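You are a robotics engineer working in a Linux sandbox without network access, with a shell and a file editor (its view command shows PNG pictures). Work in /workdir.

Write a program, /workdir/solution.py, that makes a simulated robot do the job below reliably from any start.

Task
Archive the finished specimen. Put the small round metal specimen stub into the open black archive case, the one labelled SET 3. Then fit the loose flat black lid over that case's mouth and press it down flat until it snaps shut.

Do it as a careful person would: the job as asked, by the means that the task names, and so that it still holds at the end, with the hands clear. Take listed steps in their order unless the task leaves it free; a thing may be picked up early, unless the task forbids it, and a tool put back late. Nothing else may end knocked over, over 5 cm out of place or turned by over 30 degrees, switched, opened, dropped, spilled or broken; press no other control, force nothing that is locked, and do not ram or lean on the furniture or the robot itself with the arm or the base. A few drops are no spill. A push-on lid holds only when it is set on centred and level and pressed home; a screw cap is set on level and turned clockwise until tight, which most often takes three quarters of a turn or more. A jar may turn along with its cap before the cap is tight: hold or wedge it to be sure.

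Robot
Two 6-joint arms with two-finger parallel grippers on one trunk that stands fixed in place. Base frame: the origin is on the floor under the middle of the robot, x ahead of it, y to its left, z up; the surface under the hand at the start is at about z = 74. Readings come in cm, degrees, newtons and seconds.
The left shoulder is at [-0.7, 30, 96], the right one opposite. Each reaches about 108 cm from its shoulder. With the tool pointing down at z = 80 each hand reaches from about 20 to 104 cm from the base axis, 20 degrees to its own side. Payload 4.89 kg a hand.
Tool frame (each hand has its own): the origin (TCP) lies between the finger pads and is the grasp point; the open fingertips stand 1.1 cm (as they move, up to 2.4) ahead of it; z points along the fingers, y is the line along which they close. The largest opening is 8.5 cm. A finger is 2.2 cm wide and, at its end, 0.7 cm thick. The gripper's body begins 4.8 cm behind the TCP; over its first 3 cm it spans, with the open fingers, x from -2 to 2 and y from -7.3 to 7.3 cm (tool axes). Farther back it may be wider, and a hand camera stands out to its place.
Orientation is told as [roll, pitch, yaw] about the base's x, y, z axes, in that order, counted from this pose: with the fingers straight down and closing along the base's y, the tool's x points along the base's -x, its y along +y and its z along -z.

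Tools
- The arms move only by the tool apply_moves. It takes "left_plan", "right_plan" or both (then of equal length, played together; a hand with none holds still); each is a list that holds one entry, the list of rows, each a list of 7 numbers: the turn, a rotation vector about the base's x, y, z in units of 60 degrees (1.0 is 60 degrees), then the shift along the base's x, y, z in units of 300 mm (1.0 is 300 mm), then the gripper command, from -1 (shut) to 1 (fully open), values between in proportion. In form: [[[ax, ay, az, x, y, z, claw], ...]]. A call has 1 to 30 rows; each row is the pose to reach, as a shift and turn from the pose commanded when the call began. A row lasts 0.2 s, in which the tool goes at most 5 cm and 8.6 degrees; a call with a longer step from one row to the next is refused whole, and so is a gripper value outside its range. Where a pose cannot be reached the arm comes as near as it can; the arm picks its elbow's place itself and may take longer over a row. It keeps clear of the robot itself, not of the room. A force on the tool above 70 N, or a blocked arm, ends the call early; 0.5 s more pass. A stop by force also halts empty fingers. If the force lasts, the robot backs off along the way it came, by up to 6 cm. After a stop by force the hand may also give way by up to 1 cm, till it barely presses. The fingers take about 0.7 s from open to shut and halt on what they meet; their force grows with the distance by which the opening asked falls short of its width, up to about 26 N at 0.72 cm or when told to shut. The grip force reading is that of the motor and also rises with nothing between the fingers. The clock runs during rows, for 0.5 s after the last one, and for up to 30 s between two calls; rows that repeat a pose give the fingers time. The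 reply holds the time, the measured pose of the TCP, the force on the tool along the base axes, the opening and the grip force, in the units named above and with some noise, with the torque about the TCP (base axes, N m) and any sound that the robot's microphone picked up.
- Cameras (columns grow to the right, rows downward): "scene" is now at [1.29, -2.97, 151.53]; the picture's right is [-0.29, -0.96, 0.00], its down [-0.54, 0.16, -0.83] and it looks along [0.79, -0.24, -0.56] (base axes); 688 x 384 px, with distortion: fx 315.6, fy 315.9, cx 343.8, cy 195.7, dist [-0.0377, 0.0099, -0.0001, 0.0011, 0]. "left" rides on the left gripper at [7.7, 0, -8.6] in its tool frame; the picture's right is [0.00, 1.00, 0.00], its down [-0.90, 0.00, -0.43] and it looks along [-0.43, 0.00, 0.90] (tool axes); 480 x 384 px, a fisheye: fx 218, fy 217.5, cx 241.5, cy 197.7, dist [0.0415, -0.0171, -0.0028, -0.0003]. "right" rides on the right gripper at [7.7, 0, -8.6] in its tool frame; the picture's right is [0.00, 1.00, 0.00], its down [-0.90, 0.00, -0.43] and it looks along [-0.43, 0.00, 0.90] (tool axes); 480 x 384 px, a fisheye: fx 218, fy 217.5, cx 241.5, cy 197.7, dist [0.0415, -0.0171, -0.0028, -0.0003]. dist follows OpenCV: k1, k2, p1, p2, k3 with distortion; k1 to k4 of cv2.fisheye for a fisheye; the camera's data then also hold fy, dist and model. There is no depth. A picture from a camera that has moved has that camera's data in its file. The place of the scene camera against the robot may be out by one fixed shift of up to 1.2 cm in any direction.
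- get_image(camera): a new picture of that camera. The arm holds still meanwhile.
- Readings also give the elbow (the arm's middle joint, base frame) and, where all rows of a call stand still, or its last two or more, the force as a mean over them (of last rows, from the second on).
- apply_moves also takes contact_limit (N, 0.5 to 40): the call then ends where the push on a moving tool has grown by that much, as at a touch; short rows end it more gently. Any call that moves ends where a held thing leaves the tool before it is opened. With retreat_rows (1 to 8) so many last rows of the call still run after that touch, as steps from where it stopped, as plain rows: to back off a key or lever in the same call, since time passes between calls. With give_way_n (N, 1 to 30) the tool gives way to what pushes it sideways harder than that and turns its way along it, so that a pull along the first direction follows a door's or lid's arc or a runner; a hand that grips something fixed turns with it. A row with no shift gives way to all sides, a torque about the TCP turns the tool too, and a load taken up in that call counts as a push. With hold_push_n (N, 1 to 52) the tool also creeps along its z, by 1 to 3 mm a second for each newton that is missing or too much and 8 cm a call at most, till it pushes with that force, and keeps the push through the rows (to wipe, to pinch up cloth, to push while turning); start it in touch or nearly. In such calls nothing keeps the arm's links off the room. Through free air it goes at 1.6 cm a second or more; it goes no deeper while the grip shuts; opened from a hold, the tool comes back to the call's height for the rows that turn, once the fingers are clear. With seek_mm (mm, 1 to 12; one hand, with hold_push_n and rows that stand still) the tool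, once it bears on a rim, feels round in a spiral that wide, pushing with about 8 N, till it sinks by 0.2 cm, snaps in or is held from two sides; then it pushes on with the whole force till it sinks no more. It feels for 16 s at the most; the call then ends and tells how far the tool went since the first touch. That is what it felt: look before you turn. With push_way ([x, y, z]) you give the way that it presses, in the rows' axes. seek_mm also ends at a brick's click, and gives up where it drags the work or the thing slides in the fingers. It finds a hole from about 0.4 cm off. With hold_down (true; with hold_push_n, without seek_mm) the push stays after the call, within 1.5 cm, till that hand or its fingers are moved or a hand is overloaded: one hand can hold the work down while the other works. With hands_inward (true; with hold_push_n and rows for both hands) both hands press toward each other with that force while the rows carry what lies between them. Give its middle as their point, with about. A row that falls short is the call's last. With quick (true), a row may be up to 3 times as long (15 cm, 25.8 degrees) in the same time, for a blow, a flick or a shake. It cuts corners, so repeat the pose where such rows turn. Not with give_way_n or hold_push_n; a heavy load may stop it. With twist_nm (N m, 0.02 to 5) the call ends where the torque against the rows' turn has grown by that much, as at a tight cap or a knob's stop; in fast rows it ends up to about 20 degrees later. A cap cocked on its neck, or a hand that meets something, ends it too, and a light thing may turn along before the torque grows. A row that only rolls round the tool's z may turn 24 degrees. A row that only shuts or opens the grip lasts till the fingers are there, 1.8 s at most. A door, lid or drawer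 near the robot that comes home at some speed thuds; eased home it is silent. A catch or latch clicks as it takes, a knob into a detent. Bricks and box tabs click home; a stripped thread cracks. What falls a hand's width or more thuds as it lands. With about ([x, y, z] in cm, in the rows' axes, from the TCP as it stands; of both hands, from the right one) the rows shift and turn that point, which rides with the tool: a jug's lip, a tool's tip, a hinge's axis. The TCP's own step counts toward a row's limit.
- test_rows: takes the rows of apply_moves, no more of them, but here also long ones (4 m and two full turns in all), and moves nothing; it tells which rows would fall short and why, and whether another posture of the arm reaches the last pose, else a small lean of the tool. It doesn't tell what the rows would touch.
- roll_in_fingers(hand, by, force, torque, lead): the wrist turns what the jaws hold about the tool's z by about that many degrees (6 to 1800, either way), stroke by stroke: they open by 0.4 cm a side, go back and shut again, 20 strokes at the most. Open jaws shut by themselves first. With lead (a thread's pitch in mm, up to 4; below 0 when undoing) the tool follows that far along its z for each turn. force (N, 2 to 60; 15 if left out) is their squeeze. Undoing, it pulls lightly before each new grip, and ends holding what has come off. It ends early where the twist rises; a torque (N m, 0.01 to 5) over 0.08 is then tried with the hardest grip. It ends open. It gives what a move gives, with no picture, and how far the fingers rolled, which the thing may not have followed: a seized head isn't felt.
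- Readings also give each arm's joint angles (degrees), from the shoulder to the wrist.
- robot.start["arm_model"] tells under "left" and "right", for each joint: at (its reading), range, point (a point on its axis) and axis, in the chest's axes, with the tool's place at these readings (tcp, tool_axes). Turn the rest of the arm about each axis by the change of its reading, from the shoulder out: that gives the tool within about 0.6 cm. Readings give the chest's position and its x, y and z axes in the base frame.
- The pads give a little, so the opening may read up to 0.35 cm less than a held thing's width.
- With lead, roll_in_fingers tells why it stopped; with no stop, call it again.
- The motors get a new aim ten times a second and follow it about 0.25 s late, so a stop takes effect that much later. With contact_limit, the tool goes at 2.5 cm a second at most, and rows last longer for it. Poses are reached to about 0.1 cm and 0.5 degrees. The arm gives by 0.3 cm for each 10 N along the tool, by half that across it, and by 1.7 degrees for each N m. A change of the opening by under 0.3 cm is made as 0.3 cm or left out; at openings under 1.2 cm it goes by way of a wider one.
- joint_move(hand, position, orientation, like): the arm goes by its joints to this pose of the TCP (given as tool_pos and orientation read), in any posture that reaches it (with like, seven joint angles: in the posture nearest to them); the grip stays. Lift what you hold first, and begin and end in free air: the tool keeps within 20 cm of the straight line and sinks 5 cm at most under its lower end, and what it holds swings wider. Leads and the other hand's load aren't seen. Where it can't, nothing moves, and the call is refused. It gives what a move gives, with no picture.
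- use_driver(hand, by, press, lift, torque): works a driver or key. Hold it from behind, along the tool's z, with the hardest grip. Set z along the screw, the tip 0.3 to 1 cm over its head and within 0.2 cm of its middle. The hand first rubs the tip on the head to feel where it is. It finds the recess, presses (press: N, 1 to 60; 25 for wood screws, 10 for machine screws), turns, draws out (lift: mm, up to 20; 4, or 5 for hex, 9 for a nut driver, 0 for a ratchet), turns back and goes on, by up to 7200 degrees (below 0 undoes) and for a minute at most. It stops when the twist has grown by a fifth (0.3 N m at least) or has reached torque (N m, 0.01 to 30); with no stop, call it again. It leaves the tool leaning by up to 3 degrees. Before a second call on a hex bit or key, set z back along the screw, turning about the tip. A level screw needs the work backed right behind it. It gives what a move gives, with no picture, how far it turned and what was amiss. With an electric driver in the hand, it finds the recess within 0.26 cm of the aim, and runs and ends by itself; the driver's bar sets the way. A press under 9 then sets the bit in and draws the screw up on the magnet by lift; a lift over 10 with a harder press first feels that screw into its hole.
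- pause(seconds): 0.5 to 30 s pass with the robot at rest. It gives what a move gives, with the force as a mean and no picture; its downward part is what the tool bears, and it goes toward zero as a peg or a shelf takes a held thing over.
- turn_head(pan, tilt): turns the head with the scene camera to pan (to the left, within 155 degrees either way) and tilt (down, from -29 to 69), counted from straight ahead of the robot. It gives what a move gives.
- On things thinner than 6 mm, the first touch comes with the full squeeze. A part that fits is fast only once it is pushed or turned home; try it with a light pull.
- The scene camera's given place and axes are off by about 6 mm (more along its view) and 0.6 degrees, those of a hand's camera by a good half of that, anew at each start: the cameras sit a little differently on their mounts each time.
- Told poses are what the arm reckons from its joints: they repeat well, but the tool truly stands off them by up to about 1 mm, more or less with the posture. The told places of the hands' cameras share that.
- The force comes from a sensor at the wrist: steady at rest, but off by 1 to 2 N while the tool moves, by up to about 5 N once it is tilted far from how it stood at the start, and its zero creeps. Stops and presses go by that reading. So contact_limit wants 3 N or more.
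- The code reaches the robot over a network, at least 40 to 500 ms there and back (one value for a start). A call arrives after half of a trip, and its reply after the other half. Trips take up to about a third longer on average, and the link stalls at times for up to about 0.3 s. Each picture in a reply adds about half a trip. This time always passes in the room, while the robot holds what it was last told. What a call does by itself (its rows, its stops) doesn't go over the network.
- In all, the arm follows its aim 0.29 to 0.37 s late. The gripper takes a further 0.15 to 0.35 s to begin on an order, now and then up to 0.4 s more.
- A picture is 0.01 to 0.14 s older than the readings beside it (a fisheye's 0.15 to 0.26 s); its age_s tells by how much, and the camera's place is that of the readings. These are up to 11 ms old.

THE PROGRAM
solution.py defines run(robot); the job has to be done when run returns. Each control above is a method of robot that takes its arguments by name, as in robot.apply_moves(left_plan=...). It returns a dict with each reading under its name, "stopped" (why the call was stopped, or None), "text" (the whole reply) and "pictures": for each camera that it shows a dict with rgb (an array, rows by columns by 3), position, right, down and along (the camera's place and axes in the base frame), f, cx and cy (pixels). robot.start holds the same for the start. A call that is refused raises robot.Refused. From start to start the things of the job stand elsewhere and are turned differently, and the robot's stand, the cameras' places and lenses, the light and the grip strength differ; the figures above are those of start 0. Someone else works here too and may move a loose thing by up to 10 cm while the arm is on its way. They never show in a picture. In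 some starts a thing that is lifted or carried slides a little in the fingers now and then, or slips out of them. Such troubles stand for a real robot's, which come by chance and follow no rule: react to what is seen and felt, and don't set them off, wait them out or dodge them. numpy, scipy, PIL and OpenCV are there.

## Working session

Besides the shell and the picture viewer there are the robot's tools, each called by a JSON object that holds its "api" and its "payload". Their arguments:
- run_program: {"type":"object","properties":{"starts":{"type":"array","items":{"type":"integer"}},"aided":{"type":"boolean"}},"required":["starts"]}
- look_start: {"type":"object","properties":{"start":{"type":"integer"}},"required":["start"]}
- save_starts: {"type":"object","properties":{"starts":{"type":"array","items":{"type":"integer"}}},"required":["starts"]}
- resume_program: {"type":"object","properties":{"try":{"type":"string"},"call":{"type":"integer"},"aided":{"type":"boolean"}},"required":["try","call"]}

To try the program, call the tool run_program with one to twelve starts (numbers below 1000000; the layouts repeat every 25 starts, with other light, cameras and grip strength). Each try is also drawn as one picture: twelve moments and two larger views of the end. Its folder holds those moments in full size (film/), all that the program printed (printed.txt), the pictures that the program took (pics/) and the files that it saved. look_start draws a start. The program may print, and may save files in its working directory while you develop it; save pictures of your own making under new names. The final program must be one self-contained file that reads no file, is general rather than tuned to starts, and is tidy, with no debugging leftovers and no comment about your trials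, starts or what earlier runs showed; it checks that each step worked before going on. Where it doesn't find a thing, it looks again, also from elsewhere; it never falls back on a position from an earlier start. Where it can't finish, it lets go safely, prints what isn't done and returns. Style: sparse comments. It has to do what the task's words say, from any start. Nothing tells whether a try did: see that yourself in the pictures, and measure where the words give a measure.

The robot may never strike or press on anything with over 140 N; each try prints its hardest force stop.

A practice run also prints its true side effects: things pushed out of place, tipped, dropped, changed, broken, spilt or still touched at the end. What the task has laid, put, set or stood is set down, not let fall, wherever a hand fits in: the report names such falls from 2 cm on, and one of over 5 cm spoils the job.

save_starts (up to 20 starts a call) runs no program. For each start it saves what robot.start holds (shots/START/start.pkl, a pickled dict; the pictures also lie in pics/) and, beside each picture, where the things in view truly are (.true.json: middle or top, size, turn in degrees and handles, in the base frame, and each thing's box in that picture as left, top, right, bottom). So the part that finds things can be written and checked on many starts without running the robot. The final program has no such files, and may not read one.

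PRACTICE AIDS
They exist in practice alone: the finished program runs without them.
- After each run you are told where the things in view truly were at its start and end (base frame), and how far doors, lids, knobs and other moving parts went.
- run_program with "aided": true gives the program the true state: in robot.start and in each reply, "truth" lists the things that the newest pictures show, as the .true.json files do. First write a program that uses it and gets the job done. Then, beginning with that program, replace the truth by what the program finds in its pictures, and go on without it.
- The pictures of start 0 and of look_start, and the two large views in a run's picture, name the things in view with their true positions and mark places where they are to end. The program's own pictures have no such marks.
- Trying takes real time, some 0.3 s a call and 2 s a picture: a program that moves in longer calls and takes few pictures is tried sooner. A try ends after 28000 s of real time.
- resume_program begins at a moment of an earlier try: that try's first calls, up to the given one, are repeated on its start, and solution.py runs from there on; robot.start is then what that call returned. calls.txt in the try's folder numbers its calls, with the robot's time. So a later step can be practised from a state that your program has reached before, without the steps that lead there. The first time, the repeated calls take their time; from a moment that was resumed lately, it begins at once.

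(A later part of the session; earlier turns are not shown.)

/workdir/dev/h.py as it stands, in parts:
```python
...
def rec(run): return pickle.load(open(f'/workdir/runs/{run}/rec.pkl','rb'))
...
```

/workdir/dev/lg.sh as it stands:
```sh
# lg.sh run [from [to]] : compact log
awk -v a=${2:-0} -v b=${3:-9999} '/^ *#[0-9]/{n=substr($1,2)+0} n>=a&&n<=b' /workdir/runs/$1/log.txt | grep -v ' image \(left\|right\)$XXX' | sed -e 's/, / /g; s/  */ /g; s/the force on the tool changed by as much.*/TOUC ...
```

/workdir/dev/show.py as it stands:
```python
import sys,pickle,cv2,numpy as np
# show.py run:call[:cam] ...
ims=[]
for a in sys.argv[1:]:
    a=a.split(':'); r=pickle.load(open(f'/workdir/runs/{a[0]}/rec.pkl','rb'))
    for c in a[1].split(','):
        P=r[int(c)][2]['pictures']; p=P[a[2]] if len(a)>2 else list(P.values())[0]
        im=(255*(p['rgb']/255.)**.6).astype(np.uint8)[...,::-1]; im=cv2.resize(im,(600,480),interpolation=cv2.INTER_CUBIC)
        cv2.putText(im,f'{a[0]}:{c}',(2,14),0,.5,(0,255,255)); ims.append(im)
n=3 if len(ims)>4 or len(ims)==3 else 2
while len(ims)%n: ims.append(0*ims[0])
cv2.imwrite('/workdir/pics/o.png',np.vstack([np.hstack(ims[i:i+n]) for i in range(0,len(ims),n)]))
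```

{"api": "run_program", "payload": {"starts": [106,107,108,109,110,111,112,113,114,115]}}

```text
start 106: the program ran to its end; ended at 232 s after 105 calls; force stops 0; side effects: none; picture: runs/040_start106/film.png
truly, at the start (base frame, cm): specimen stub middle [89.7, 40.0, 74.9], turned -159.0 degrees; slide archive case middle [85.0, -17.4, 83.2], turned -90.0 degrees; sputter coater lid middle [72.8, -54.5, 115.4], turned to -0.0 degrees (shut 0.0, open 88.0); sputter coater power switch middle [54.3, -45.0, 88.5], turned to -0.0 degrees (shut 0.0, open 36.0); ring binder middle [79.0, 9.5, 88.5], turned -90.0 degrees; sputter coater timer knob middle [54.7, -57.0, 88.0], turned to 0.0 degrees (shut 0.0, open 180.0); sputter coater pump button middle [46.7, -48.0, 80.7], slid to -0.0 (shut 0.0, open 0.3); slide archive case lid middle [85.0, -9.2, 92.7], turned -90.0 degrees; slide archive case lid middle [85.0, -1.0, 92.7], turned -90.0 degrees
truly, at the end (base frame, cm): specimen stub middle [87.2, -16.5, 75.2], turned 56.0 degrees; slide archive case middle [84.9, -17.5, 83.2], turned -90.0 degrees; slide archive case lid middle [84.9, -17.5, 92.7], turned -90.0 degrees; slide archive case lid middle [85.0, -9.2, 92.7], turned -90.0 degrees; sputter coater lid middle [72.8, -54.5, 115.4], turned to -0.0 degrees (shut 0.0, open 88.0); slide archive case lid middle [85.0, -1.0, 92.7], turned -90.0 degrees; sputter coater power switch middle [54.3, -45.0, 88.5], turned to -0.0 degrees (shut 0.0, open 36.0); slide archive case middle [85.0, -9.2, 83.2], turned -90.0 degrees; printed sheet middle [69.0, 37.0, 74.0], its own corners [[59.7, 22.0, 74.1], [81.2, 24.2, 74.0], [78.3, 52.0, 74.0], [56.8, 49.7, 74.0]], 100% lying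 open; ring binder middle [79.0, 9.5, 88.5], turned -90.0 degrees; filament box middle [64.0, -5.0, 75.7], turned 0.0 degrees; slide archive case middle [85.0, -1.0, 83.2], turned -90.0 degrees
truly, parts that move: sputter coater lid turns from 0 (shut) to 88 (open) degrees: -0 at the start, -0 to -0 on the way, -0 at the end; sputter coater power switch turns from 0 (shut) to 36 (open) degrees: -0 at the start, -0 to -0 on the way, -0 at the end; sputter coater timer knob turns from 0 (shut) to 180 (open) degrees: 0 at the start, 0 to 0 on the way, 0 at the end; sputter coater pump button slides from 0 (shut) to 3 (open) mm: -0 at the start, -0 to -0 on the way, -0 at the end; plastic tower top drawer slides from 0 (shut) to 260 (open) mm: 0 at the start, 0 to 0 on the way, 0 at the end
Trouble: the left hand missed the stub.
Done: the stub is in the case and the lid has snapped shut.

start 107: the program ran to its end; ended at 322 s after 136 calls; force stops 0; side effects: none; picture: runs/040_start107/film.png
truly, at the start (base frame, cm): specimen stub middle [87.8, 14.5, 74.9], turned 127.0 degrees; slide archive case middle [67.2, -27.0, 83.2], turned -119.0 degrees; sputter coater lid middle [67.8, -59.5, 115.4], turned to -0.0 degrees (shut 0.0, open 88.0); sputter coater power switch middle [49.3, -50.0, 88.5], turned to -0.0 degrees (shut 0.0, open 36.0); sputter coater timer knob middle [49.7, -62.0, 88.0], turned to 0.0 degrees (shut 0.0, open 180.0); sputter coater pump button middle [41.8, -53.0, 80.7], slid to -0.0 (shut 0.0, open 0.3)
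truly, at the end (base frame, cm): slide archive case middle [67.0, -27.0, 83.2], turned -119.0 degrees; slide archive case lid middle [67.0, -27.0, 92.7], turned -119.0 degrees; slide archive case lid middle [80.0, -14.2, 92.7], turned -90.0 degrees; sputter coater lid middle [67.8, -59.5, 115.4], turned to -0.0 degrees (shut 0.0, open 88.0); slide archive case lid middle [80.0, -6.0, 92.7], turned -90.0 degrees; sputter coater power switch middle [49.3, -50.0, 88.5], turned to -0.0 degrees (shut 0.0, open 36.0); slide archive case middle [80.0, -14.2, 83.2], turned -90.0 degrees; printed sheet middle [64.0, 32.0, 74.0], its own corners [[54.7, 17.0, 74.1], [76.2, 19.3, 74.0], [73.3, 47.0, 74.0], [51.8, 44.7, 74.0]], 100% lying open; ring binder middle [74.0, 4.5, 88.5], turned -90.0 degrees; filament box middle [59.0, -10.1, 75.7], turned 0.0 degrees; slide archive case middle [80.0, -6.0, 83.2], turned -90.0 degrees
truly, parts that move: sputter coater lid turns from 0 (shut) to 88 (open) degrees: -0 at the start, -0 to -0 on the way, -0 at the end; sputter coater power switch turns from 0 (shut) to 36 (open) degrees: -0 at the start, -0 to -0 on the way, -0 at the end; sputter coater timer knob turns from 0 (shut) to 180 (open) degrees: 0 at the start, 0 to 0 on the way, 0 at the end; sputter coater pump button slides from 0 (shut) to 3 (open) mm: -0 at the start, -0 to -0 on the way, -0 at the end; sputter coater coat button slides from 0 (shut) to 3 (open) mm: -0 at the start, -0 to -0 on the way, -0 at the end; plastic tower top drawer slides from 0 (shut) to 260 (open) mm: 0 at the start, 0 to 0 on the way, 0 at the end
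Trouble: the stub slipped out of the left hand.
Trouble: the stub slipped out of the right hand.
The stub does not show in the dark case, but it left the hand in its mouth and lies nowhere else.
Done: the stub is in the case and the lid has snapped shut.

start 108: the program ran to its end; ended at 224 s after 92 calls; force stops 0; side effects: none; picture: runs/040_start108/film.png
truly, at the start (base frame, cm): specimen stub middle [84.5, 7.2, 74.9], turned -105.0 degrees; slide archive case middle [66.0, -33.9, 83.2], turned -79.0 degrees; sputter coater lid middle [62.8, -64.5, 115.4], turned to -0.0 degrees (shut 0.0, open 88.0); sputter coater power switch middle [44.3, -55.0, 88.5], turned to -0.0 degrees (shut 0.0, open 36.0); ring binder middle [69.0, -0.5, 88.5], turned -90.0 degrees; sputter coater timer knob middle [44.7, -67.0, 88.0], turned to 0.0 degrees (shut 0.0, open 180.0); slide archive case lid middle [75.0, -11.0, 92.7], turned -90.0 degrees; slide archive case lid middle [75.0, -19.2, 92.7], turned -90.0 degrees; sputter coater pump button middle [36.7, -58.0, 80.7], slid to -0.0 (shut 0.0, open 0.3)
truly, at the end (base frame, cm): specimen stub middle [65.9, -35.2, 75.2], turned -151.0 degrees; slide archive case middle [65.9, -33.9, 83.2], turned -79.0 degrees; slide archive case lid middle [65.9, -33.9, 92.7], turned -80.0 degrees; slide archive case lid middle [75.0, -19.2, 92.7], turned -90.0 degrees; sputter coater lid middle [62.8, -64.5, 115.4], turned to -0.0 degrees (shut 0.0, open 88.0); slide archive case lid middle [75.0, -11.0, 92.7], turned -90.0 degrees; sputter coater power switch middle [44.3, -55.0, 88.5], turned to -0.0 degrees (shut 0.0, open 36.0); slide archive case middle [75.0, -19.2, 83.2], turned -90.0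 degrees; printed sheet middle [59.0, 27.0, 74.0], its own corners [[49.7, 12.0, 74.1], [71.2, 14.2, 74.0], [68.3, 42.0, 74.0], [46.8, 39.7, 74.0]], 100% lying open; ring binder middle [69.0, -0.5, 88.5], turned -90.0 degrees; filament box middle [54.0, -15.0, 75.7], turned 0.0 degrees; slide archive case middle [75.0, -11.0, 83.2], turned -90.0 degrees
truly, parts that move: sputter coater lid turns from 0 (shut) to 88 (open) degrees: -0 at the start, -0 to -0 on the way, -0 at the end; sputter coater power switch turns from 0 (shut) to 36 (open) degrees: -0 at the start, -0 to -0 on the way, -0 at the end; sputter coater timer knob turns from 0 (shut) to 180 (open) degrees: 0 at the start, 0 to 0 on the way, 0 at the end; sputter coater pump button slides from 0 (shut) to 3 (open) mm: -0 at the start, -0 to -0 on the way, -0 at the end; plastic tower top drawer slides from 0 (shut) to 260 (open) mm: 0 at the start, 0 to 0 on the way, 0 at the end
Done: the stub is in the case and the lid has snapped shut.

start 109: the program ran to its end; ended at 201 s after 94 calls; force stops 0; side effects: none; picture: runs/040_start109/film.png
truly, at the start (base frame, cm): specimen stub middle [85.7, 44.1, 74.9], turned 148.0 degrees; slide archive case middle [72.5, -27.7, 83.2], turned -112.0 degrees; sputter coater lid middle [72.8, -59.5, 115.4], turned to -0.0 degrees (shut 0.0, open 88.0); sputter coater power switch middle [54.3, -50.0, 88.5], turned to -0.0 degrees (shut 0.0, open 36.0); sputter coater timer knob middle [54.7, -62.0, 88.0], turned to 0.0 degrees (shut 0.0, open 180.0); ring binder middle [79.0, 4.5, 88.5], turned -90.0 degrees; sputter coater pump button middle [46.7, -53.0, 80.7], slid to -0.0 (shut 0.0, open 0.3)
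truly, at the end (base frame, cm): specimen stub middle [67.8, -23.8, 75.5], turned -58.0 degrees; slide archive case middle [72.5, -27.7, 83.2], turned -113.0 degrees; slide archive case lid middle [72.5, -27.7, 92.7], turned -113.0 degrees; slide archive case lid middle [85.0, -14.2, 92.7], turned -90.0 degrees; sputter coater lid middle [72.8, -59.5, 115.4], turned to -0.0 degrees (shut 0.0, open 88.0); slide archive case lid middle [85.0, -6.0, 92.7], turned -90.0 degrees; sputter coater power switch middle [54.3, -50.0, 88.5], turned to -0.0 degrees (shut 0.0, open 36.0); slide archive case middle [85.0, -14.2, 83.2], turned -90.0 degrees; printed sheet middle [69.0, 32.0, 74.0], its own corners [[59.7, 17.0, 74.1], [81.2, 19.2, 74.0], [78.3, 47.0, 74.0], [56.8, 44.7, 74.0]], 100% lying open; ring binder middle [79.0, 4.5, 88.5], turned -90.0 degrees; filament box middle [64.0, -10.0, 75.7], turned 0.0 degrees; slide archive case middle [85.0, -6.0, 83.2], turned -90.0 degrees
truly, parts that move: sputter coater lid turns from 0 (shut) to 88 (open) degrees: -0 at the start, -0 to -0 on the way, -0 at the end; sputter coater power switch turns from 0 (shut) to 36 (open) degrees: -0 at the start, -0 to -0 on the way, -0 at the end; sputter coater timer knob turns from 0 (shut) to 180 (open) degrees: 0 at the start, 0 to 0 on the way, 0 at the end; sputter coater pump button slides from 0 (shut) to 3 (open) mm: -0 at the start, -0 to -0 on the way, -0 at the end; sputter coater coat button slides from 0 (shut) to 3 (open) mm: -0 at the start, -0 to -0 on the way, -0 at the end; plastic tower top drawer slides from 0 (shut) to 260 (open) mm: 0 at the start, 0 to 0 on the way, 0 at the end
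Done: the stub is in the case and the lid has snapped shut.

start 110: the program ran to its end; ended at 302 s after 139 calls; force stops 0; side effects: none; picture: runs/040_start110/film.png
truly, at the start (base frame, cm): specimen stub middle [74.6, 8.6, 74.9], turned -20.0 degrees; slide archive case middle [79.4, -34.6, 83.2], turned 88.0 degrees; sputter coater power switch middle [54.3, -55.0, 88.5], turned to -0.0 degrees (shut 0.0, open 36.0); sputter coater lid middle [72.8, -64.5, 115.4], turned to -0.0 degrees (shut 0.0, open 88.0); sputter coater pump button middle [46.8, -58.0, 80.7], slid to -0.0 (shut 0.0, open 0.3); sputter coater timer knob middle [54.7, -67.0, 88.0], turned to 0.0 degrees (shut 0.0, open 180.0)
truly, at the end (base frame, cm): specimen stub middle [79.7, -35.4, 75.2], turned -144.0 degrees; slide archive case middle [79.4, -34.7, 83.2], turned 89.0 degrees; slide archive case lid middle [85.0, -19.1, 92.7], turned -90.0 degrees; sputter coater lid middle [72.8, -64.5, 115.4], turned to -0.0 degrees (shut 0.0, open 88.0); slide archive case lid middle [85.0, -11.0, 92.7], turned -90.0 degrees; sputter coater power switch middle [54.3, -55.0, 88.5], turned to -0.0 degrees (shut 0.0, open 36.0); slide archive case middle [85.0, -19.1, 83.2], turned -90.0 degrees; printed sheet middle [69.0, 27.0, 74.0], its own corners [[59.7, 12.0, 74.1], [81.2, 14.3, 74.0], [78.3, 42.0, 74.0], [56.8, 39.7, 74.0]], 100% lying open; ring binder middle [79.0, -0.5, 88.5], turned -90.0 degrees; filament box middle [64.0, -15.0, 75.7], turned 0.0 degrees; slide archive case lid middle [77.6, -27.3, 74.3], turned 89.0 degrees; slide archive case middle [85.0, -11.0, 83.2], turned -90.0 degrees
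truly, parts that move: sputter coater power switch turns from 0 (shut) to 36 (open) degrees: -0 at the start, -0 to -0 on the way, -0 at the end; sputter coater lid turns from 0 (shut) to 88 (open) degrees: -0 at the start, -0 to -0 on the way, -0 at the end; sputter coater pump button slides from 0 (shut) to 3 (open) mm: -0 at the start, -0 to -0 on the way, -0 at the end; sputter coater timer knob turns from 0 (shut) to 180 (open) degrees: 0 at the start, 0 to 0 on the way, 0 at the end; plastic tower top drawer slides from 0 (shut) to 260 (open) mm: 0 at the start, 0 to 0 on the way, 0 at the end
Trouble: the right hand missed the lid.
Trouble: the hand has no room to take the lid.
Trouble: the lid is not where it was seen.
Trouble: the hand has no room to take the lid.
Trouble: the lid is not where it was seen.
Trouble: the hand has no room to take the lid.
Trouble: the hand has no room to take the lid.
Trouble: the lid is not where it was seen.
Not done: the lid is not fitted.

start 111: the program ran to its end; ended at 170 s after 91 calls; force stops 0; side effects: none; picture: runs/040_start111/film.png
truly, at the start (base frame, cm): specimen stub middle [57.6, 19.4, 74.9], turned 45.0 degrees; slide archive case middle [80.0, -17.4, 83.2], turned -90.0 degrees; ring binder middle [74.0, 9.5, 88.5], turned -90.0 degrees; sputter coater lid middle [67.8, -54.5, 115.4], turned to -0.0 degrees (shut 0.0, open 88.0); slide archive case lid middle [80.0, -1.0, 92.7], turned -90.0 degrees; sputter coater power switch middle [49.3, -45.0, 88.5], turned to -0.0 degrees (shut 0.0, open 36.0); slide archive case lid middle [59.0, -5.0, 77.8], turned -90.0 degrees; slide archive case lid middle [80.0, -9.2, 92.7], turned -90.0 degrees
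truly, at the end (base frame, cm): specimen stub middle [77.1, -19.4, 75.2], turned -6.0 degrees; slide archive case middle [79.9, -17.5, 83.2], turned -90.0 degrees; slide archive case lid middle [79.9, -17.5, 92.7], turned -91.0 degrees; slide archive case lid middle [80.0, -9.2, 92.7], turned -90.0 degrees; sputter coater lid middle [67.8, -54.5, 115.4], turned to -0.0 degrees (shut 0.0, open 88.0); slide archive case lid middle [80.0, -1.0, 92.7], turned -90.0 degrees; sputter coater power switch middle [49.3, -45.0, 88.5], turned to -0.0 degrees (shut 0.0, open 36.0); slide archive case middle [80.0, -9.2, 83.2], turned -90.0 degrees; printed sheet middle [64.0, 37.0, 74.0], its own corners [[54.7, 22.0, 74.1], [76.2, 24.2, 74.0], [73.3, 52.0, 74.0], [51.8, 49.7, 74.0]], 100% lying open; ring binder middle [74.0, 9.5, 88.5], turned -90.0 degrees; filament box middle [59.0, -5.0, 75.7], turned 0.0 degrees; slide archive case middle [80.0, -1.0, 83.2], turned -90.0 degrees
truly, parts that move: sputter coater lid turns from 0 (shut) to 88 (open) degrees: -0 at the start, -0 to -0 on the way, -0 at the end; sputter coater power switch turns from 0 (shut) to 36 (open) degrees: -0 at the start, -0 to -0 on the way, -0 at the end; plastic tower top drawer slides from 0 (shut) to 260 (open) mm: 0 at the start, 0 to 0 on the way, 0 at the end; sputter coater pump button slides from 0 (shut) to 3 (open) mm: -0 at the start, -0 to -0 on the way, -0 at the end; sputter coater timer knob turns from 0 (shut) to 180 (open) degrees: 0 at the start, 0 to 0 on the way, 0 at the end
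Done: the stub is in the case and the lid has snapped shut.

start 112: the program ran to its end; ended at 216 s after 95 calls; force stops 0; side effects: none; picture: runs/040_start112/film.png
truly, at the start (base frame, cm): specimen stub middle [80.2, 21.1, 74.9], turned 165.0 degrees; slide archive case middle [63.2, -31.7, 83.2], turned -95.0 degrees; sputter coater lid middle [67.8, -64.5, 115.4], turned to -0.0 degrees (shut 0.0, open 88.0); sputter coater power switch middle [49.3, -55.0, 88.5], turned to -0.0 degrees (shut 0.0, open 36.0); ring binder middle [74.0, -0.5, 88.5], turned -90.0 degrees; sputter coater timer knob middle [49.7, -67.0, 88.0], turned to 0.0 degrees (shut 0.0, open 180.0); sputter coater pump button middle [41.8, -58.0, 80.7], slid to -0.0 (shut 0.0, open 0.3); slide archive case lid middle [80.0, -11.0, 92.7], turned -90.0 degrees; slide archive case lid middle [59.0, -15.0, 77.8], turned -90.0 degrees; filament box middle [59.0, -15.0, 75.7], turned 0.0 degrees
truly, at the end (base frame, cm): specimen stub middle [66.0, -33.0, 75.2], turned 129.0 degrees; slide archive case middle [63.2, -31.6, 83.2], turned -95.0 degrees; slide archive case lid middle [63.2, -31.6, 92.7], turned -95.0 degrees; slide archive case lid middle [80.0, -19.2, 92.7], turned -90.0 degrees; sputter coater lid middle [67.8, -64.5, 115.4], turned to -0.0 degrees (shut 0.0, open 88.0); slide archive case lid middle [80.0, -11.0, 92.7], turned -90.0 degrees; sputter coater power switch middle [49.3, -55.0, 88.5], turned to -0.0 degrees (shut 0.0, open 36.0); slide archive case middle [80.0, -19.2, 83.2], turned -90.0 degrees; printed sheet middle [64.0, 27.0, 74.0], its own corners [[54.7, 12.0, 74.1], [76.2, 14.3, 74.0], [73.3, 42.0, 74.0], [51.8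, 39.7, 74.0]], 100% lying open; ring binder middle [74.0, -0.5, 88.5], turned -90.0 degrees; filament box middle [59.0, -15.0, 75.7], turned 0.0 degrees; slide archive case middle [80.0, -11.0, 83.2], turned -90.0 degrees
truly, parts that move: sputter coater lid turns from 0 (shut) to 88 (open) degrees: -0 at the start, -0 to -0 on the way, -0 at the end; sputter coater power switch turns from 0 (shut) to 36 (open) degrees: -0 at the start, -0 to -0 on the way, -0 at the end; sputter coater timer knob turns from 0 (shut) to 180 (open) degrees: 0 at the start, 0 to 0 on the way, 0 at the end; sputter coater pump button slides from 0 (shut) to 3 (open) mm: -0 at the start, -0 to -0 on the way, -0 at the end; sputter coater coat button slides from 0 (shut) to 3 (open) mm: -0 at the start, -0 to -0 on the way, -0 at the end; plastic tower top drawer slides from 0 (shut) to 260 (open) mm: 0 at the start, 0 to 0 on the way, 0 at the end
Done: the stub is in the case and the lid has snapped shut.

start 113: the program ran to its end; ended at 234 s after 95 calls; force stops 0; side effects: none; picture: runs/040_start113/film.png
truly, at the start (base frame, cm): specimen stub middle [86.3, 38.3, 74.9], turned -180.0 degrees; slide archive case middle [54.0, -25.2, 83.2], turned 74.0 degrees; sputter coater lid middle [62.8, -59.5, 115.4], turned to -0.0 degrees (shut 0.0, open 88.0); ring binder middle [69.0, 4.5, 88.5], turned -90.0 degrees; sputter coater power switch middle [44.3, -50.0, 88.5], turned to -0.0 degrees (shut 0.0, open 36.0); slide archive case lid middle [75.0, -14.2, 92.7], turned -90.0 degrees; slide archive case lid middle [75.0, -6.0, 92.7], turned -90.0 degrees; slide archive case lid middle [54.0, -10.0, 77.8], turned -90.0 degrees
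truly, at the end (base frame, cm): specimen stub middle [48.4, -23.9, 75.5], turned -171.0 degrees; slide archive case middle [54.0, -25.1, 83.2], turned 74.0 degrees; slide archive case lid middle [54.0, -25.1, 92.7], turned -106.0 degrees; slide archive case lid middle [75.0, -14.2, 92.7], turned -90.0 degrees; sputter coater lid middle [62.8, -59.5, 115.4], turned to -0.0 degrees (shut 0.0, open 88.0); slide archive case lid middle [75.0, -6.0, 92.7], turned -90.0 degrees; sputter coater power switch middle [44.3, -50.0, 88.5], turned to -0.0 degrees (shut 0.0, open 36.0); slide archive case middle [75.0, -14.2, 83.2], turned -90.0 degrees; printed sheet middle [59.0, 32.0, 74.0], its own corners [[49.7, 17.0, 74.1], [71.2, 19.3, 74.0], [68.3, 47.0, 74.0], [46.8, 44.7, 74.0]], 100% lying open; ring binder middle [69.0, 4.5, 88.5], turned -90.0 degrees; filament box middle [54.0, -9.9, 75.7], turned 0.0 degrees; slide archive case middle [75.0, -6.0, 83.2], turned -90.0 degrees
truly, parts that move: sputter coater lid turns from 0 (shut) to 88 (open) degrees: -0 at the start, -0 to -0 on the way, -0 at the end; sputter coater power switch turns from 0 (shut) to 36 (open) degrees: -0 at the start, -0 to -0 on the way, -0 at the end; sputter coater pump button slides from 0 (shut) to 3 (open) mm: -0 at the start, -0 to -0 on the way, -0 at the end; sputter coater timer knob turns from 0 (shut) to 180 (open) degrees: 0 at the start, 0 to 0 on the way, 0 at the end; sputter coater coat button slides from 0 (shut) to 3 (open) mm: -0 at the start, -0 to -0 on the way, -0 at the end; plastic tower top drawer slides from 0 (shut) to 260 (open) mm: 0 at the start, 0 to 0 on the way, 0 at the end
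Done: the stub is in the case and the lid has snapped shut.

start 114: the program ran to its end; ended at 282 s after 123 calls; force stops 0; side effects: none; picture: runs/040_start114/film.png
truly, at the start (base frame, cm): specimen stub middle [82.8, 33.1, 74.9], turned -179.0 degrees; slide archive case middle [78.8, -27.2, 83.2], turned -97.0 degrees; ring binder middle [79.0, 4.5, 88.5], turned -90.0 degrees; sputter coater lid middle [72.8, -59.5, 115.4], turned to -0.0 degrees (shut 0.0, open 88.0); sputter coater power switch middle [54.3, -50.0, 88.5], turned to -0.0 degrees (shut 0.0, open 36.0)
truly, at the end (base frame, cm): slide archive case middle [78.8, -27.3, 83.2], turned -97.0 degrees; slide archive case lid middle [78.8, -27.3, 92.7], turned -97.0 degrees; slide archive case lid middle [85.0, -14.2, 92.7], turned -90.0 degrees; sputter coater lid middle [72.8, -59.5, 115.4], turned to -0.0 degrees (shut 0.0, open 88.0); slide archive case lid middle [85.0, -6.0, 92.7], turned -90.0 degrees; sputter coater power switch middle [54.3, -50.0, 88.5], turned to -0.0 degrees (shut 0.0, open 36.0); slide archive case middle [85.0, -14.2, 83.2], turned -90.0 degrees; printed sheet middle [69.0, 32.0, 74.0], its own corners [[59.7, 17.0, 74.1], [81.2, 19.2, 74.0], [78.3, 47.0, 74.0], [56.8, 44.7, 74.0]], 100% lying open; ring binder middle [79.0, 4.5, 88.5], turned -90.0 degrees; filament box middle [64.0, -10.0, 75.7], turned 0.0 degrees; slide archive case middle [85.0, -6.0, 83.2], turned -90.0 degrees
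truly, parts that move: sputter coater lid turns from 0 (shut) to 88 (open) degrees: -0 at the start, -0 to -0 on the way, -0 at the end; sputter coater power switch turns from 0 (shut) to 36 (open) degrees: -0 at the start, -0 to -0 on the way, -0 at the end; sputter coater timer knob turns from 0 (shut) to 180 (open) degrees: 0 at the start, 0 to 0 on the way, 0 at the end; plastic tower top drawer slides from 0 (shut) to 260 (open) mm: 0 at the start, 0 to 0 on the way, 0 at the end; sputter coater pump button slides from 0 (shut) to 3 (open) mm: -0 at the start, -0 to -0 on the way, -0 at the end; sputter coater coat button slides from 0 (shut) to 3 (open) mm: -0 at the start, -0 to -0 on the way, -0 at the end
The stub does not show in the dark case, but it left the hand in its mouth and lies nowhere else.
Done: the stub is in the case and the lid has snapped shut.

start 115: the program ran to its end; ended at 376 s after 141 calls; force stops 0; side effects: none; picture: runs/040_start115/film.png
truly, at the start (base frame, cm): specimen stub middle [81.9, 33.1, 74.9], turned -144.0 degrees; slide archive case middle [51.1, -32.5, 83.2], turned 100.0 degrees; sputter coater lid middle [62.8, -64.5, 115.4], turned to -0.0 degrees (shut 0.0, open 88.0); slide archive case lid middle [75.0, -19.2, 92.7], turned -90.0 degrees; sputter coater power switch middle [44.3, -55.0, 88.5], turned to -0.0 degrees (shut 0.0, open 36.0); slide archive case lid middle [75.0, -11.0, 92.7], turned -90.0 degrees; slide archive case middle [75.0, -19.2, 83.2], turned -90.0 degrees; sputter coater timer knob middle [44.7, -67.0, 88.0], turned to 0.0 degrees (shut 0.0, open 180.0)
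truly, at the end (base frame, cm): slide archive case middle [51.1, -32.5, 83.2], turned 100.0 degrees; printed sheet middle [59.0, 27.0, 74.0], its own corners [[49.8, 12.0, 74.1], [71.3, 14.3, 74.0], [68.3, 42.0, 74.0], [46.8, 39.7, 74.0]], 100% lying open; ring binder middle [69.0, -0.5, 88.5], turned -90.0 degrees; long carton middle [58.5, 16.0, 50.5], turned -90.0 degrees; plastic tower top drawer middle [65.7, 16.0, 49.6], slid to 0.0 (shut 0.0, open 26.0)
truly, parts that move: sputter coater lid turns from 0 (shut) to 88 (open) degrees: -0 at the start, -0 to -0 on the way, -0 at the end; sputter coater power switch turns from 0 (shut) to 36 (open) degrees: -0 at the start, -0 to -0 on the way, -0 at the end; sputter coater timer knob turns from 0 (shut) to 180 (open) degrees: 0 at the start, 0 to 0 on the way, 0 at the end; sputter coater pump button slides from 0 (shut) to 3 (open) mm: -0 at the start, -0 to -0 on the way, -0 at the end; sputter coater coat button slides from 0 (shut) to 3 (open) mm: -0 at the start, -0 to -0 on the way, -0 at the end; plastic tower top drawer slides from 0 (shut) to 260 (open) mm: 0 at the start, 0 to 0 on the way, 0 at the end
Trouble: the stub slipped out of the left hand.
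Trouble: the stub slipped out of the right hand.
Trouble: the stub slipped out of the right hand.
Trouble: no hand can get at the stub.
Trouble: no hand can get at the stub.
Trouble: the stub is not where it was seen.
Trouble: the right arm did not get where it was sent.
Trouble: the right arm did not get where it was sent.
Trouble: the right arm did not get where it was sent.
Trouble: the right arm did not get where it was sent.
Trouble: the right arm did not get where it was sent.
Trouble: the right arm did not get where it was sent.
Trouble: the right arm did not get where it was sent.
Trouble: the right arm did not get where it was sent.
Trouble: the right arm did not get where it was sent.
Trouble: the right arm did not get where it was sent.
Trouble: the right arm did not get where it was sent.
Trouble: the right arm did not get where it was sent.
Trouble: the right arm did not get where it was sent.
Not done: the hands are not back out of the way.
Not done: the stub is not in the case.
Not done: the lid is not fitted.
```

```bash
cd /workdir/dev; python3 sm.py 040 | cut -c1-420; sh lg.sh 040_start110 58 112
```

```text
040_start106 !the left hand missed the stub; seat [-0.02 0.02 0.03 0. 0.1 -0.41]; seat [-0.04 -0.03 0.15 -0.1 -0.3 0.19]; snap 33.8
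040_start107 SLIP#27 l 6.2s 32cm stub [ 7.95 44.99 76.38]; SLIP#42 r 6.7s 16cm stub [ 8.01 32.81 81.02]; seat [-0.01 0.04 0.01 0. 0. 0.21]; seat [ 0. 0.06 0.16 -0.1 -0.2 0.31]; snap 19.9
040_start108 seat [-0.03 -0.04 0.04 -0.1 -0. 0.02]; seat [-0.01 0.02 0.16 -0.1 0.1 0.02]; snap 34.5
040_start109 seat [-0.04 -0. 0.01 0. -0.1 -0. ]; seat [ 0.03 -0.02 0.14 0. 0.1 -0. ]; snap 20.6
 #58 t145.5 r [64.02 -15.02 80.38] [0.4 0.2 0.0] w8.52 g0.0 F[-0.2 -0.1 0.9] 
 #59 t149.6 r [63.93 -15.03 76.93] [-0.2 0.3 0.0] w8.52 g0.0 F[-0.4 0.2 1.1] CL 
 #60 t152.1 r [63.93 -15.04 76.95] [-0.2 0.0 0.0] w7.15 g42.7 F[-0.5 -0.5 2.7] 
 #61 t153.7 r [63.92 -15.07 80.37] [-0.2 0.0 0.0] w7.15 g42.5 F[-0.7 0.1 -0.9] 
 #62 t156.2 r [63.95 -15.03 96.84] [-0.2 0.0 0.0] w7.15 g43.4 F[-0.5 0.5 -0.9] 
 #63 t158.9 r [81.66 -21.65 96.81] [0.2 0.0 -1.6] w7.15 g43.1 F[-0.5 0.2 0.0] 
 #64 image right
side [ 79.32 -34.53 92.4 -0. -0. -1.84]
 #65 t161.4 r [79.34 -32.12 96.36] [-0.1 0.0 -1.6] w7.15 g42.6 F[-0.4 0.5 0.1] 
 #66 t162.8 r [79.34 -32.11 94.87] [-0.1 0.0 -1.6] w7.15 g42.9 F[-0.7 0.6 0.3] 
 #67 t167.5 r [79.33 -32.12 92.93] [-0.1 0.0 -1.6] w7.15 g42.6 F[-0.7 0.3 1.4] CL row 19  TOUCH
 #68 t169.3 pause r [79.34 -32.12 92.93] [-0.1 0.0 -1.6] w7.15 g43.0 F[-0.3 -0.2 0.6] ['seconds'] 
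seat [-0.01 0.02 1.08 -0.1 0. 0. ]
 #69 t171.0 r [79.34 -32.12 92.93] [-0.1 0.0 -1.6] w7.63 g0.0 F[-0.4 0.0 0.9] 
 #70 t172.6 r [79.37 -32.13 96.83] [-0.1 -0.1 -1.6] w7.63 g0.1 F[-0.5 0.3 0.0] 
 #71 t174.3 r [80.82 -32.18 100.06] [0.4 0.2 -1.6] w7.63 g0.0 F[-0.4 0.1 0.1] 
 #72 t176.1 r [80.82 -32.17 99.95] [0.3 0.1 -1.6] w8.52 g0.1 F[-0.4 0.3 0.1] 
 #73 image right
lid [ 79.35 -32.12 93. 0. -0. -1.73] [-0.02 2.42 -0. 0. -0. -0.12] 0.25
grip (array([-0.11 0. 1.21 0. -4. 0. ]) array([ 79.29 -34.54 93. 0. 0. -1.6 ])) 1.3
 #74 t178.4 r [79.23 -32.2 96.91] [-0.1 -4.0 -1.6] w8.52 g0.0 F[0.0 0.3 1.0] 
 #75 t179.8 r [79.26 -32.11 95.21] [-0.1 -4.0 -2.1] w8.52 g0.1 F[-0.5 0.0 0.8] 
 #76 t182.0 r [79.24 -32.1 94.27] [-0.1 -4.0 -1.6] w8.52 g0.0 F[-0.6 0.2 1.0] CL 
 #77 t183.9 r [79.28 -32.06 94.21] [0.2 -4.1 -1.7] w0.41 g2.0 F[-0.6 1.2 1.0] row 1  the held thing left the tool; the commanded pose is now the measured one thud
 #78 t186.2 r [79.26 -32.04 94.22] [0.4 -4.2 -1.7] w8.47 g0.0 F[-0.4 0.4 0.7] 
MISHAP the right hand missed the lid
 #79 t187.6 r [79.27 -32.12 96.81] [-0.1 -4.1 -1.7] w8.47 g0.1 F[-0.3 0.3 -0.1] 
 #80 t189.3 r [80.77 -30.61 100.0] [0.1 0.0 -1.6] w8.47 g0.0 F[-0.8 0.0 0.1] 
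 #81 image right
lid None None 1.0
 #82 t193.0 r [66.07 -15.06 116.01] [0.0 0.2 0.1] w8.47 g0.0 F[-0.4 0.2 -0.2] 
 #83 image right
 #84 t196.3 r [76.04 -30.15 116.0] [0.0 0.0 0.1] w8.47 g0.1 F[-0.6 0.2 0.1] 
 #85 image right
find lid [ 77.05 -27.08 0.11] 74.6 0.65
 #86 t199.8 r [82.26 -30.57 102.36] [0.0 0.1 -1.5] w8.47 g0.0 F[0.0 0.6 1.0] 
 #87 image right
into [ 79.3 -34.72 92.4 -0. -0. -1.65]
 #88 t202.8 r [68.08 -27.1 102.38] [-0.1 0.0 -1.5] w8.47 g0.0 F[-0.1 0.3 0.2] 
 #89 t205.7 r [65.03 -23.42 81.58] [-0.1 0.1 -1.4] w8.47 g0.1 F[-0.5 0.1 0.6] 
 #90 image right
lid [ 77.57 -27.32 74.6 0. 0. -1.17] [ -1.94 7.35 -18.4 0. 0. 0.48] 0.0
grip None -1.23
MISHAP the hand has no room to take the lid
 #91 t209.2 r [68.05 -27.12 102.38] [0.0 -0.1 -1.5] w8.47 g0.1 F[-0.6 0.4 0.1] 
 #92 t211.7 r [82.26 -30.74 102.44] [0.0 0.0 -1.4] w8.47 g0.1 F[-0.9 -0.3 0.2] 
 #93 image right
into [ 79.32 -34.72 92.4 -0. -0. -1.66]
 #94 t214.8 r [68.06 -27.13 102.4] [0.0 -0.1 -1.5] w8.47 g0.0 F[-0.3 0.0 0.0] 
 #95 t217.6 r [65.1 -23.32 81.6] [0.0 0.0 -1.5] w8.47 g0.0 F[-0.2 -0.1 0.9] 
 #96 image right
lid None None 0.0
MISHAP the lid is not where it was seen
 #97 t220.9 r [68.18 -24.87 100.08] [0.0 -0.1 -1.5] w8.47 g0.0 F[-0.4 0.7 0.0] 
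 #98 t223.3 r [80.87 -30.77 99.95] [0.0 0.0 -1.4] w8.47 g0.0 F[-0.5 0.2 0.5] 
 #99 image right
lid None None 1.0
 #100 t227.1 r [66.01 -15.08 116.04] [-0.1 0.0 -0.1] w8.47 g0.1 F[-0.3 -0.1 -0.1] 
 #101 image right
 #102 t230.2 r [76.08 -30.07 115.95] [0.1 0.1 0.0] w8.47 g0.2 F[-0.9 0.7 0.3] 
 #103 image right
find lid [ 77.05 -27.08 0.11] 74.6 0.62
 #104 t233.7 r [82.31 -30.83 102.43] [0.0 -0.1 -1.2] w8.47 g0.2 F[-0.9 0.5 0.5] 
 #105 image right
into [ 79.32 -34.72 92.4 -0. -0. -1.6 ]
 #106 t236.8 r [68.01 -27.01 102.37] [0.0 -0.2 -1.2] w8.47 g0.1 F[-0.1 0.1 0.2] 
 #107 t239.6 r [65.11 -23.71 81.6] [0.1 0.1 -4.5] w8.47 g0.1 F[-0.3 -0.1 0.5] 
 #108 image right
lid [ 77.51 -27.36 74.6 -0. 0. -1.26] [ -2.02 7.31 -18.4 -0. 0. 0.34] 0.0
grip None -1.2
MISHAP the hand has no room to take the lid
 #109 t243.0 r [68.51 -25.12 102.46] [-0.1 0.0 -1.7] w8.47 g0.0 F[-0.3 0.3 -0.2] 
 #110 t245.4 r [82.3 -30.82 102.41] [-0.1 0.0 -1.7] w8.47 g0.0 F[-1.1 0.2 0.1] 
 #111 image right
into [ 79.25 -34.72 92.4 -0. 0. -1.62]
 #112 t248.4 r [68.1 -27.09 102.4] [-0.1 -0.1 -1.3] w8.47 g0.0 F[0.0 0.5 0.1] Traceback (most recent call last):
  File "/workdir/dev/sm.py", line 11, in <module>
    if 'left the tool' in l: out.append(f'SLIP#{m[1]} {m[4]} {t-t0:.1f}s {dist:.0f}cm'); t0=None
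                                                              ~^~~
TypeError: unsupported operand type(s) for -: 'float' and 'NoneType'
```

```bash
cd /workdir/dev; sed -i 's/if .left the tool. in l: out/if "left the tool" in l and t0 is not None: out/' sm.py; python3 sm.py 040 | cut -c1-330 | tail -6; python3 show.py 040_start110:64,73,81,90; python3 - <<'EOF'
from h import *
r=rec('040_start110')
for c in (76,77): print(r[c][2]['text'][:900]); print()
EOF
```

```text
040_start110 seat [-0.01 0.02 1.08 -0.1 0. 0. ]; !the right hand missed the lid; !the hand has no room to take the lid; !the lid is not where it was seen; !the hand has no room to take the lid; !the lid is not where it was seen; !the hand has no room to take the lid; !the hand has no room to take the lid; !the lid is not where i
040_start111 seat [ 0.04 0.04 -0.01 -0. 0. -0.41]; seat [-0.03 0.02 0.17 -0.3 0.1 -0.21]; snap 34.9
040_start112 seat [ 0.04 -0. 0.01 -0. 0.1 0.06]; seat [0.07 0.03 0.16 0.2 0. 0.06]; snap 33.9
040_start113 seat [ 0.06 -0.04 0.04 0.1 0.1 0.02]; seat [ 0.02 0. 0.15 -0.2 -0. 0.12]; snap 18.9
040_start114 seat [ 0.03 0.05 -0.02 -0.1 -0.1 -0.04]; seat [ 0.03 -0.01 0.12 0. -0.2 -0.04]; snap 33.2
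040_start115 SLIP#26 l 4.9s 39cm stub [ 9.12 45.92 76.47]; SLIP#40 r 4.4s 14cm stub [ 5.32 45.36 81.03]; SLIP#53 r 4.5s 21cm stub [ 8.43 28.06 80.91]; !no hand can get at the stub; !no hand can get at the stub; !the stub is not where it was seen; !the right arm did not get where it was sent; !the right arm did not get where it w
time_s: 182.0
left_tool_pos: [65.99, 34.93, 114.05]
left_orientation: [0.2, 0.1, -0.1]
left_contact_force: [0.3, 0.3, -0.6]
left_wrist_torque: [-0.05, 0.03, -0.02]
left_width: 4.49
left_gripper_force: 0.1
left_joint angles: [-6.0, 13.3, 0.0, 75.4, 88.6, 90.2, -6.1]
left_elbow: [15.78, 42.3, 137.4]
right_tool_pos: [79.24, -32.1, 94.27]
right_orientation: [-0.1, -4.0, -1.6]
right_contact_force: [-0.6, 0.2, 1.0]
right_wrist_torque: [-0.03, -0.06, 0.0]
right_width: 8.52
right_gripper_force: 0.0
right_joint angles: [-2.7, 34.6, 0.0, 75.1, 113.7, 90.0, -1.1]
right_elbow: [30.12, -42.49, 130.99]
right joints allow a turn about the tool's z of: [170.0, -170.0]
chest position: [0.02, -0.01, 96.01]
chest axes: [[1.0, 0.0, 0.0], [0.0, 1.0, 0.0], [0.0, 0.0, 1.0]]
head pan, tilt: [-11.2, 49.8]

time_s: 183.9
left_tool_pos: [66.0, 34.92, 114.04]
left_orientation: [0.2, 0.1, -0.1]
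left_contact_force: [-0.1, 0.2, -0.8]
left_mean force: [0.29, 0.25, -0.72]
left_wrist_torque: [-0.04, -0.01, 0.01]
left_width: 4.49
left_gripper_force: 0.1
left_joint angles: [-6.0, 13.3, 0.0, 75.4, 88.6, 90.2, -6.1]
left_elbow: [15.78, 42.3, 137.4]
right_tool_pos: [79.28, -32.06, 94.21]
right_orientation: [0.2, -4.1, -1.7]
right_contact_force: [-0.6, 1.2, 1.0]
right_mean force: [-0.87, 0.28, 5.43]
right_wrist_torque: [-0.06, -0.06, -0.01]
right_width: 0.41
right_gripper_force: 2.0
right_joint angles: [-2.8, 34.6, 0.0, 75.3, 114.0, 89.7, -1.1]
right_elbow: [30.12, -42.49, 130.99]
right joints allow a turn about the tool's z of: [170.0, -170.0]
chest position: [0.03, -0.01, 96.01]
chest axes: [[1.0, 0.0, -0.0001], [0.0, 1.0, 0.0], [0.0001, 0.0, 1.0]]
head pan, tilt: [-11.2, 49.8]
heard: thud
stopped in r
```

View /workdir/pics/o.png

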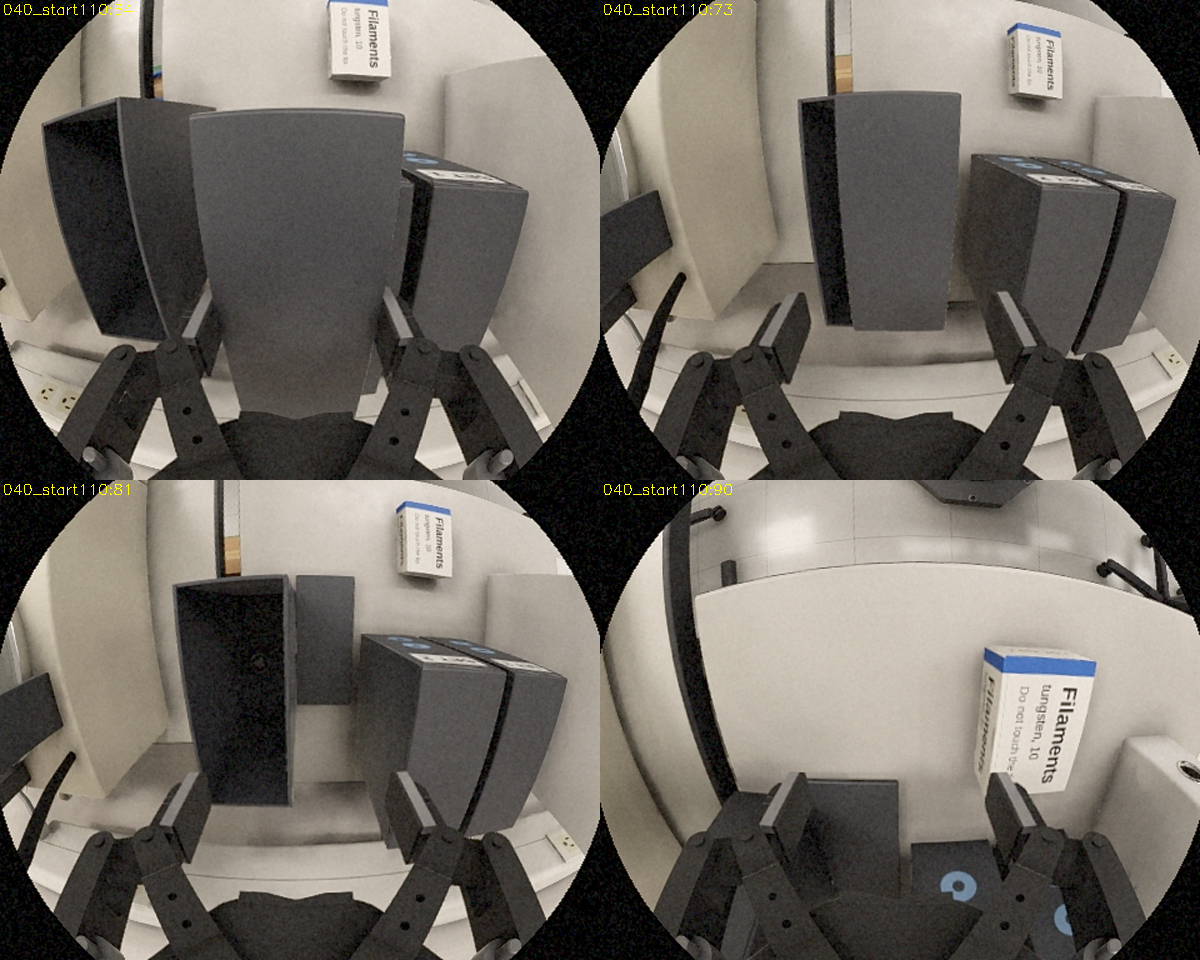

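```bash
cd /workdir/dev; python3 - <<'EOF'
from h import *
import glob
for d in sorted(glob.glob('/workdir/runs/038_*')+glob.glob('/workdir/runs/040_*')):
    run=d.split('/')[-1]; r=rec(run); out=[]
    for i in range(1,len(r)):
        g=r[i][2]; p=r[i-1][2]
        if r[i][0]=='apply_moves' and 'right_plan' in r[i][1] and p.get('right_width',0)>8.3 and g['right_width']<7.4 and r[i][1]['right_plan'][0][0][6]==-1 and p['right_tool_pos'][2]<95:
            out.append((p['right_tool_pos'][2],p['right_orientation'][1],g['right_width'],g['right_contact_force'][2],g.get('right_mean force',[0,0,0])[2],g['right_gripper_force']))
    print(run,out)
EOF
cat > ../solution.py <<'EOF'
import numpy as np
def run(robot):
    def lid(r):
        return [(x['centre'], x.get('tilt'), x.get('foot_top_z')) for x in r['truth'] if 'lid' in x['name'] and abs(x['centre'][1] + 30) < 6]
    r = robot.get_image(camera="right"); print(lid(r))
    for w in (7.9, 7.5, 7.15, 6.8, 6.4, 0):
        g = robot.apply_moves(right_plan=[[[0, 0, 0, 0, 0, 0, 2 * w / 8.5 - 1]] * 2])
        r = robot.get_image(camera="right")
        print(w, g['right_tool_pos'], g['right_width'], g['right_gripper_force'], g['right_contact_force'], g['right_wrist_torque'], g['stopped'], lid(r))
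EOF
```

```text
038_start100 [(76.92, -0.1, 7.16, -0.1, -0.02, 23.2), (94.34, -11.8, 7.2, 3.6, 1.28, 23.1)]
038_start101 [(77.03, -4.0, 7.15, 0.6, 0.99, 38.2), (94.23, -4.0, 7.2, 6.1, 2.08, 38.4)]
038_start102 [(76.93, 0.2, 7.16, 0.9, 1.14, 38.4), (94.14, 0.1, 7.21, -0.5, 0.27, 37.6)]
038_start103 [(76.93, -0.2, 7.18, 0.7, 0.96, 26.9), (94.14, 0.0, 7.22, 0.5, 0.55, 27.0)]
038_start104 [(76.91, 0.0, 7.16, 0.5, 0.58, 25.3), (94.13, 0.0, 7.2, 0.9, 0.95, 25.8)]
038_start105 [(77.15, -12.1, 7.17, 0.3, 0.8, 43.6), (94.42, -28.0, 7.21, 0.1, 0.13, 43.8)]
040_start106 [(76.93, -0.3, 7.15, 1.7, 0.55, 34.6), (94.31, -11.7, 7.2, 0.4, 0.42, 34.7)]
040_start107 [(76.94, 0.3, 7.16, 0.2, 0.22, 30.7), (94.15, 0.1, 7.2, 0.3, 0.54, 30.8)]
040_start108 [(76.9, 0.0, 7.16, 0.3, 0.3, 38.0), (94.14, -0.2, 7.21, 0.1, 0.21, 39.1)]
040_start109 [(76.87, 0.1, 7.16, 0.7, 0.9, 35.3), (94.16, 0.0, 7.2, 2.3, 2.13, 34.6)]
040_start110 [(76.93, 0.3, 7.15, 2.7, 1.99, 42.7), (94.27, -4.0, 0.41, 1.0, 5.43, 2.0)]
040_start111 [(76.93, 0.2, 7.15, 1.1, 0.95, 35.9), (94.41, -12.1, 7.2, 0.7, 0.95, 35.8)]
040_start112 [(76.87, 0.3, 7.16, 0.8, 0.93, 42.4), (94.15, -0.1, 7.2, 1.1, 0.8, 42.8)]
040_start113 [(76.89, 0.2, 7.17, -0.5, -0.26, 39.7), (94.08, 0.0, 7.2, 1.2, -0.08, 39.9)]
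040_start114 [(76.84, 0.0, 7.17, 0.7, 0.99, 37.6), (94.13, 0.2, 7.2, 0.6, 0.9, 37.5)]
040_start115 []
```

{"api": "resume_program", "payload": {"try": "040_start110", "call": 76, "aided": true}}

```text
start 110: the program ran to its end; ended at 201 s after 13 calls; force stops 0; side effects: archive case is still touched; archive case/cap is still touched; picture: runs/041_start110/film.png
truly, at the start (base frame, cm): specimen stub middle [74.6, 8.6, 74.9], turned -20.0 degrees; slide archive case middle [79.4, -34.6, 83.2], turned 88.0 degrees; sputter coater power switch middle [54.3, -55.0, 88.5], turned to -0.0 degrees (shut 0.0, open 36.0); sputter coater lid middle [72.8, -64.5, 115.4], turned to -0.0 degrees (shut 0.0, open 88.0); sputter coater pump button middle [46.8, -58.0, 80.7], slid to -0.0 (shut 0.0, open 0.3); sputter coater timer knob middle [54.7, -67.0, 88.0], turned to 0.0 degrees (shut 0.0, open 180.0)
truly, at the end (base frame, cm): specimen stub middle [79.7, -36.1, 75.4], turned -144.0 degrees; slide archive case middle [79.4, -35.6, 83.4], turned 88.0 degrees; slide archive case lid middle [79.5, -31.8, 91.4], turned -14.0 degrees; slide archive case lid middle [85.0, -19.2, 92.7], turned -90.0 degrees; slide archive case middle [85.0, -19.2, 83.2], turned -90.0 degrees; slide archive case lid middle [85.0, -11.0, 92.7], turned -90.0 degrees; slide archive case middle [85.0, -11.0, 83.2], turned -90.0 degrees; filament box middle [64.0, -15.0, 75.7], turned 0.0 degrees; ring binder middle [79.0, -0.5, 88.5], turned -90.0 degrees; sputter coater power switch middle [54.3, -55.0, 88.5], turned to -0.0 degrees (shut 0.0, open 36.0); sputter coater lid middle [72.8, -64.5, 115.4], turned to -0.0 degrees (shut 0.0, open 88.0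); printed sheet middle [69.0, 27.0, 74.0], its own corners [[59.7, 12.0, 74.1], [81.2, 14.3, 74.0], [78.3, 42.0, 74.0], [56.8, 39.7, 74.0]], 100% lying open; sputter coater timer knob middle [54.7, -67.0, 88.0], turned to 0.0 degrees (shut 0.0, open 180.0); sputter coater pump button middle [46.8, -58.0, 80.7], slid to -0.0 (shut 0.0, open 0.3)
truly, parts that move: sputter coater power switch turns from 0 (shut) to 36 (open) degrees: -0 at the start, -0 to -0 on the way, -0 at the end; sputter coater lid turns from 0 (shut) to 88 (open) degrees: -0 at the start, -0 to -0 on the way, -0 at the end; sputter coater pump button slides from 0 (shut) to 3 (open) mm: -0 at the start, -0 to -0 on the way, -0 at the end; sputter coater timer knob turns from 0 (shut) to 180 (open) degrees: 0 at the start, 0 to 0 on the way, 0 at the end; plastic tower top drawer slides from 0 (shut) to 260 (open) mm: 0 at the start, 0 to 0 on the way, 0 at the end
[([79.4, -34.5, 83.2], 0, [74.0, 92.4]), ([79.4, -32.1, 92.7], 0, [92.4, 93.0])]
7.9 [79.23, -32.06, 94.27] 7.92 0.0 [-0.4, 0.5, 1.0] [-0.09, -0.02, 0.0] None [([79.4, -34.5, 83.2], 0, [74.0, 92.4]), ([79.4, -32.1, 92.7], 0, [92.4, 93.0])]
7.5 [79.23, -32.06, 94.27] 7.51 0.0 [-0.2, 0.7, 1.0] [-0.11, -0.01, 0.0] None [([79.4, -34.5, 83.2], 0, [74.0, 92.4]), ([79.4, -32.1, 92.7], 0, [92.4, 93.0])]
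7.15 [79.23, -32.06, 94.27] 7.2 2.0 [-0.4, 0.2, 1.1] [-0.06, -0.04, 0.0] None [([79.4, -34.5, 83.2], 0, [74.0, 92.4]), ([79.4, -32.0, 92.7], 0, [92.4, 93.0])]
6.8 [79.23, -32.06, 94.26] 6.67 0.1 [-0.5, 0.3, 0.4] [-0.03, -0.04, 0.01] stopped in row 2 (right hand): the held thing left the tool; the commanded pose is now the measured one [([79.4, -34.5, 83.2], 0, [74.0, 92.4]), ([79.4, -31.7, 92.8], 10, [91.9, 93.8])]
6.4 [79.24, -32.07, 94.23] 6.36 0.0 [-0.6, 0.2, 0.5] [-0.02, -0.06, 0.0] None [([79.4, -34.5, 83.2], 0, [74.0, 92.4]), ([79.4, -31.7, 92.9], 13, [91.8, 94.0])]
0 [79.27, -32.09, 94.14] 0.84 42.4 [-0.6, 0.2, -2.8] [0.07, -0.05, -0.01] None [([79.4, -35.6, 83.4], 1, [74.1, 92.7]), ([79.5, -31.8, 91.4], 89, [87.0, 95.8])]
```

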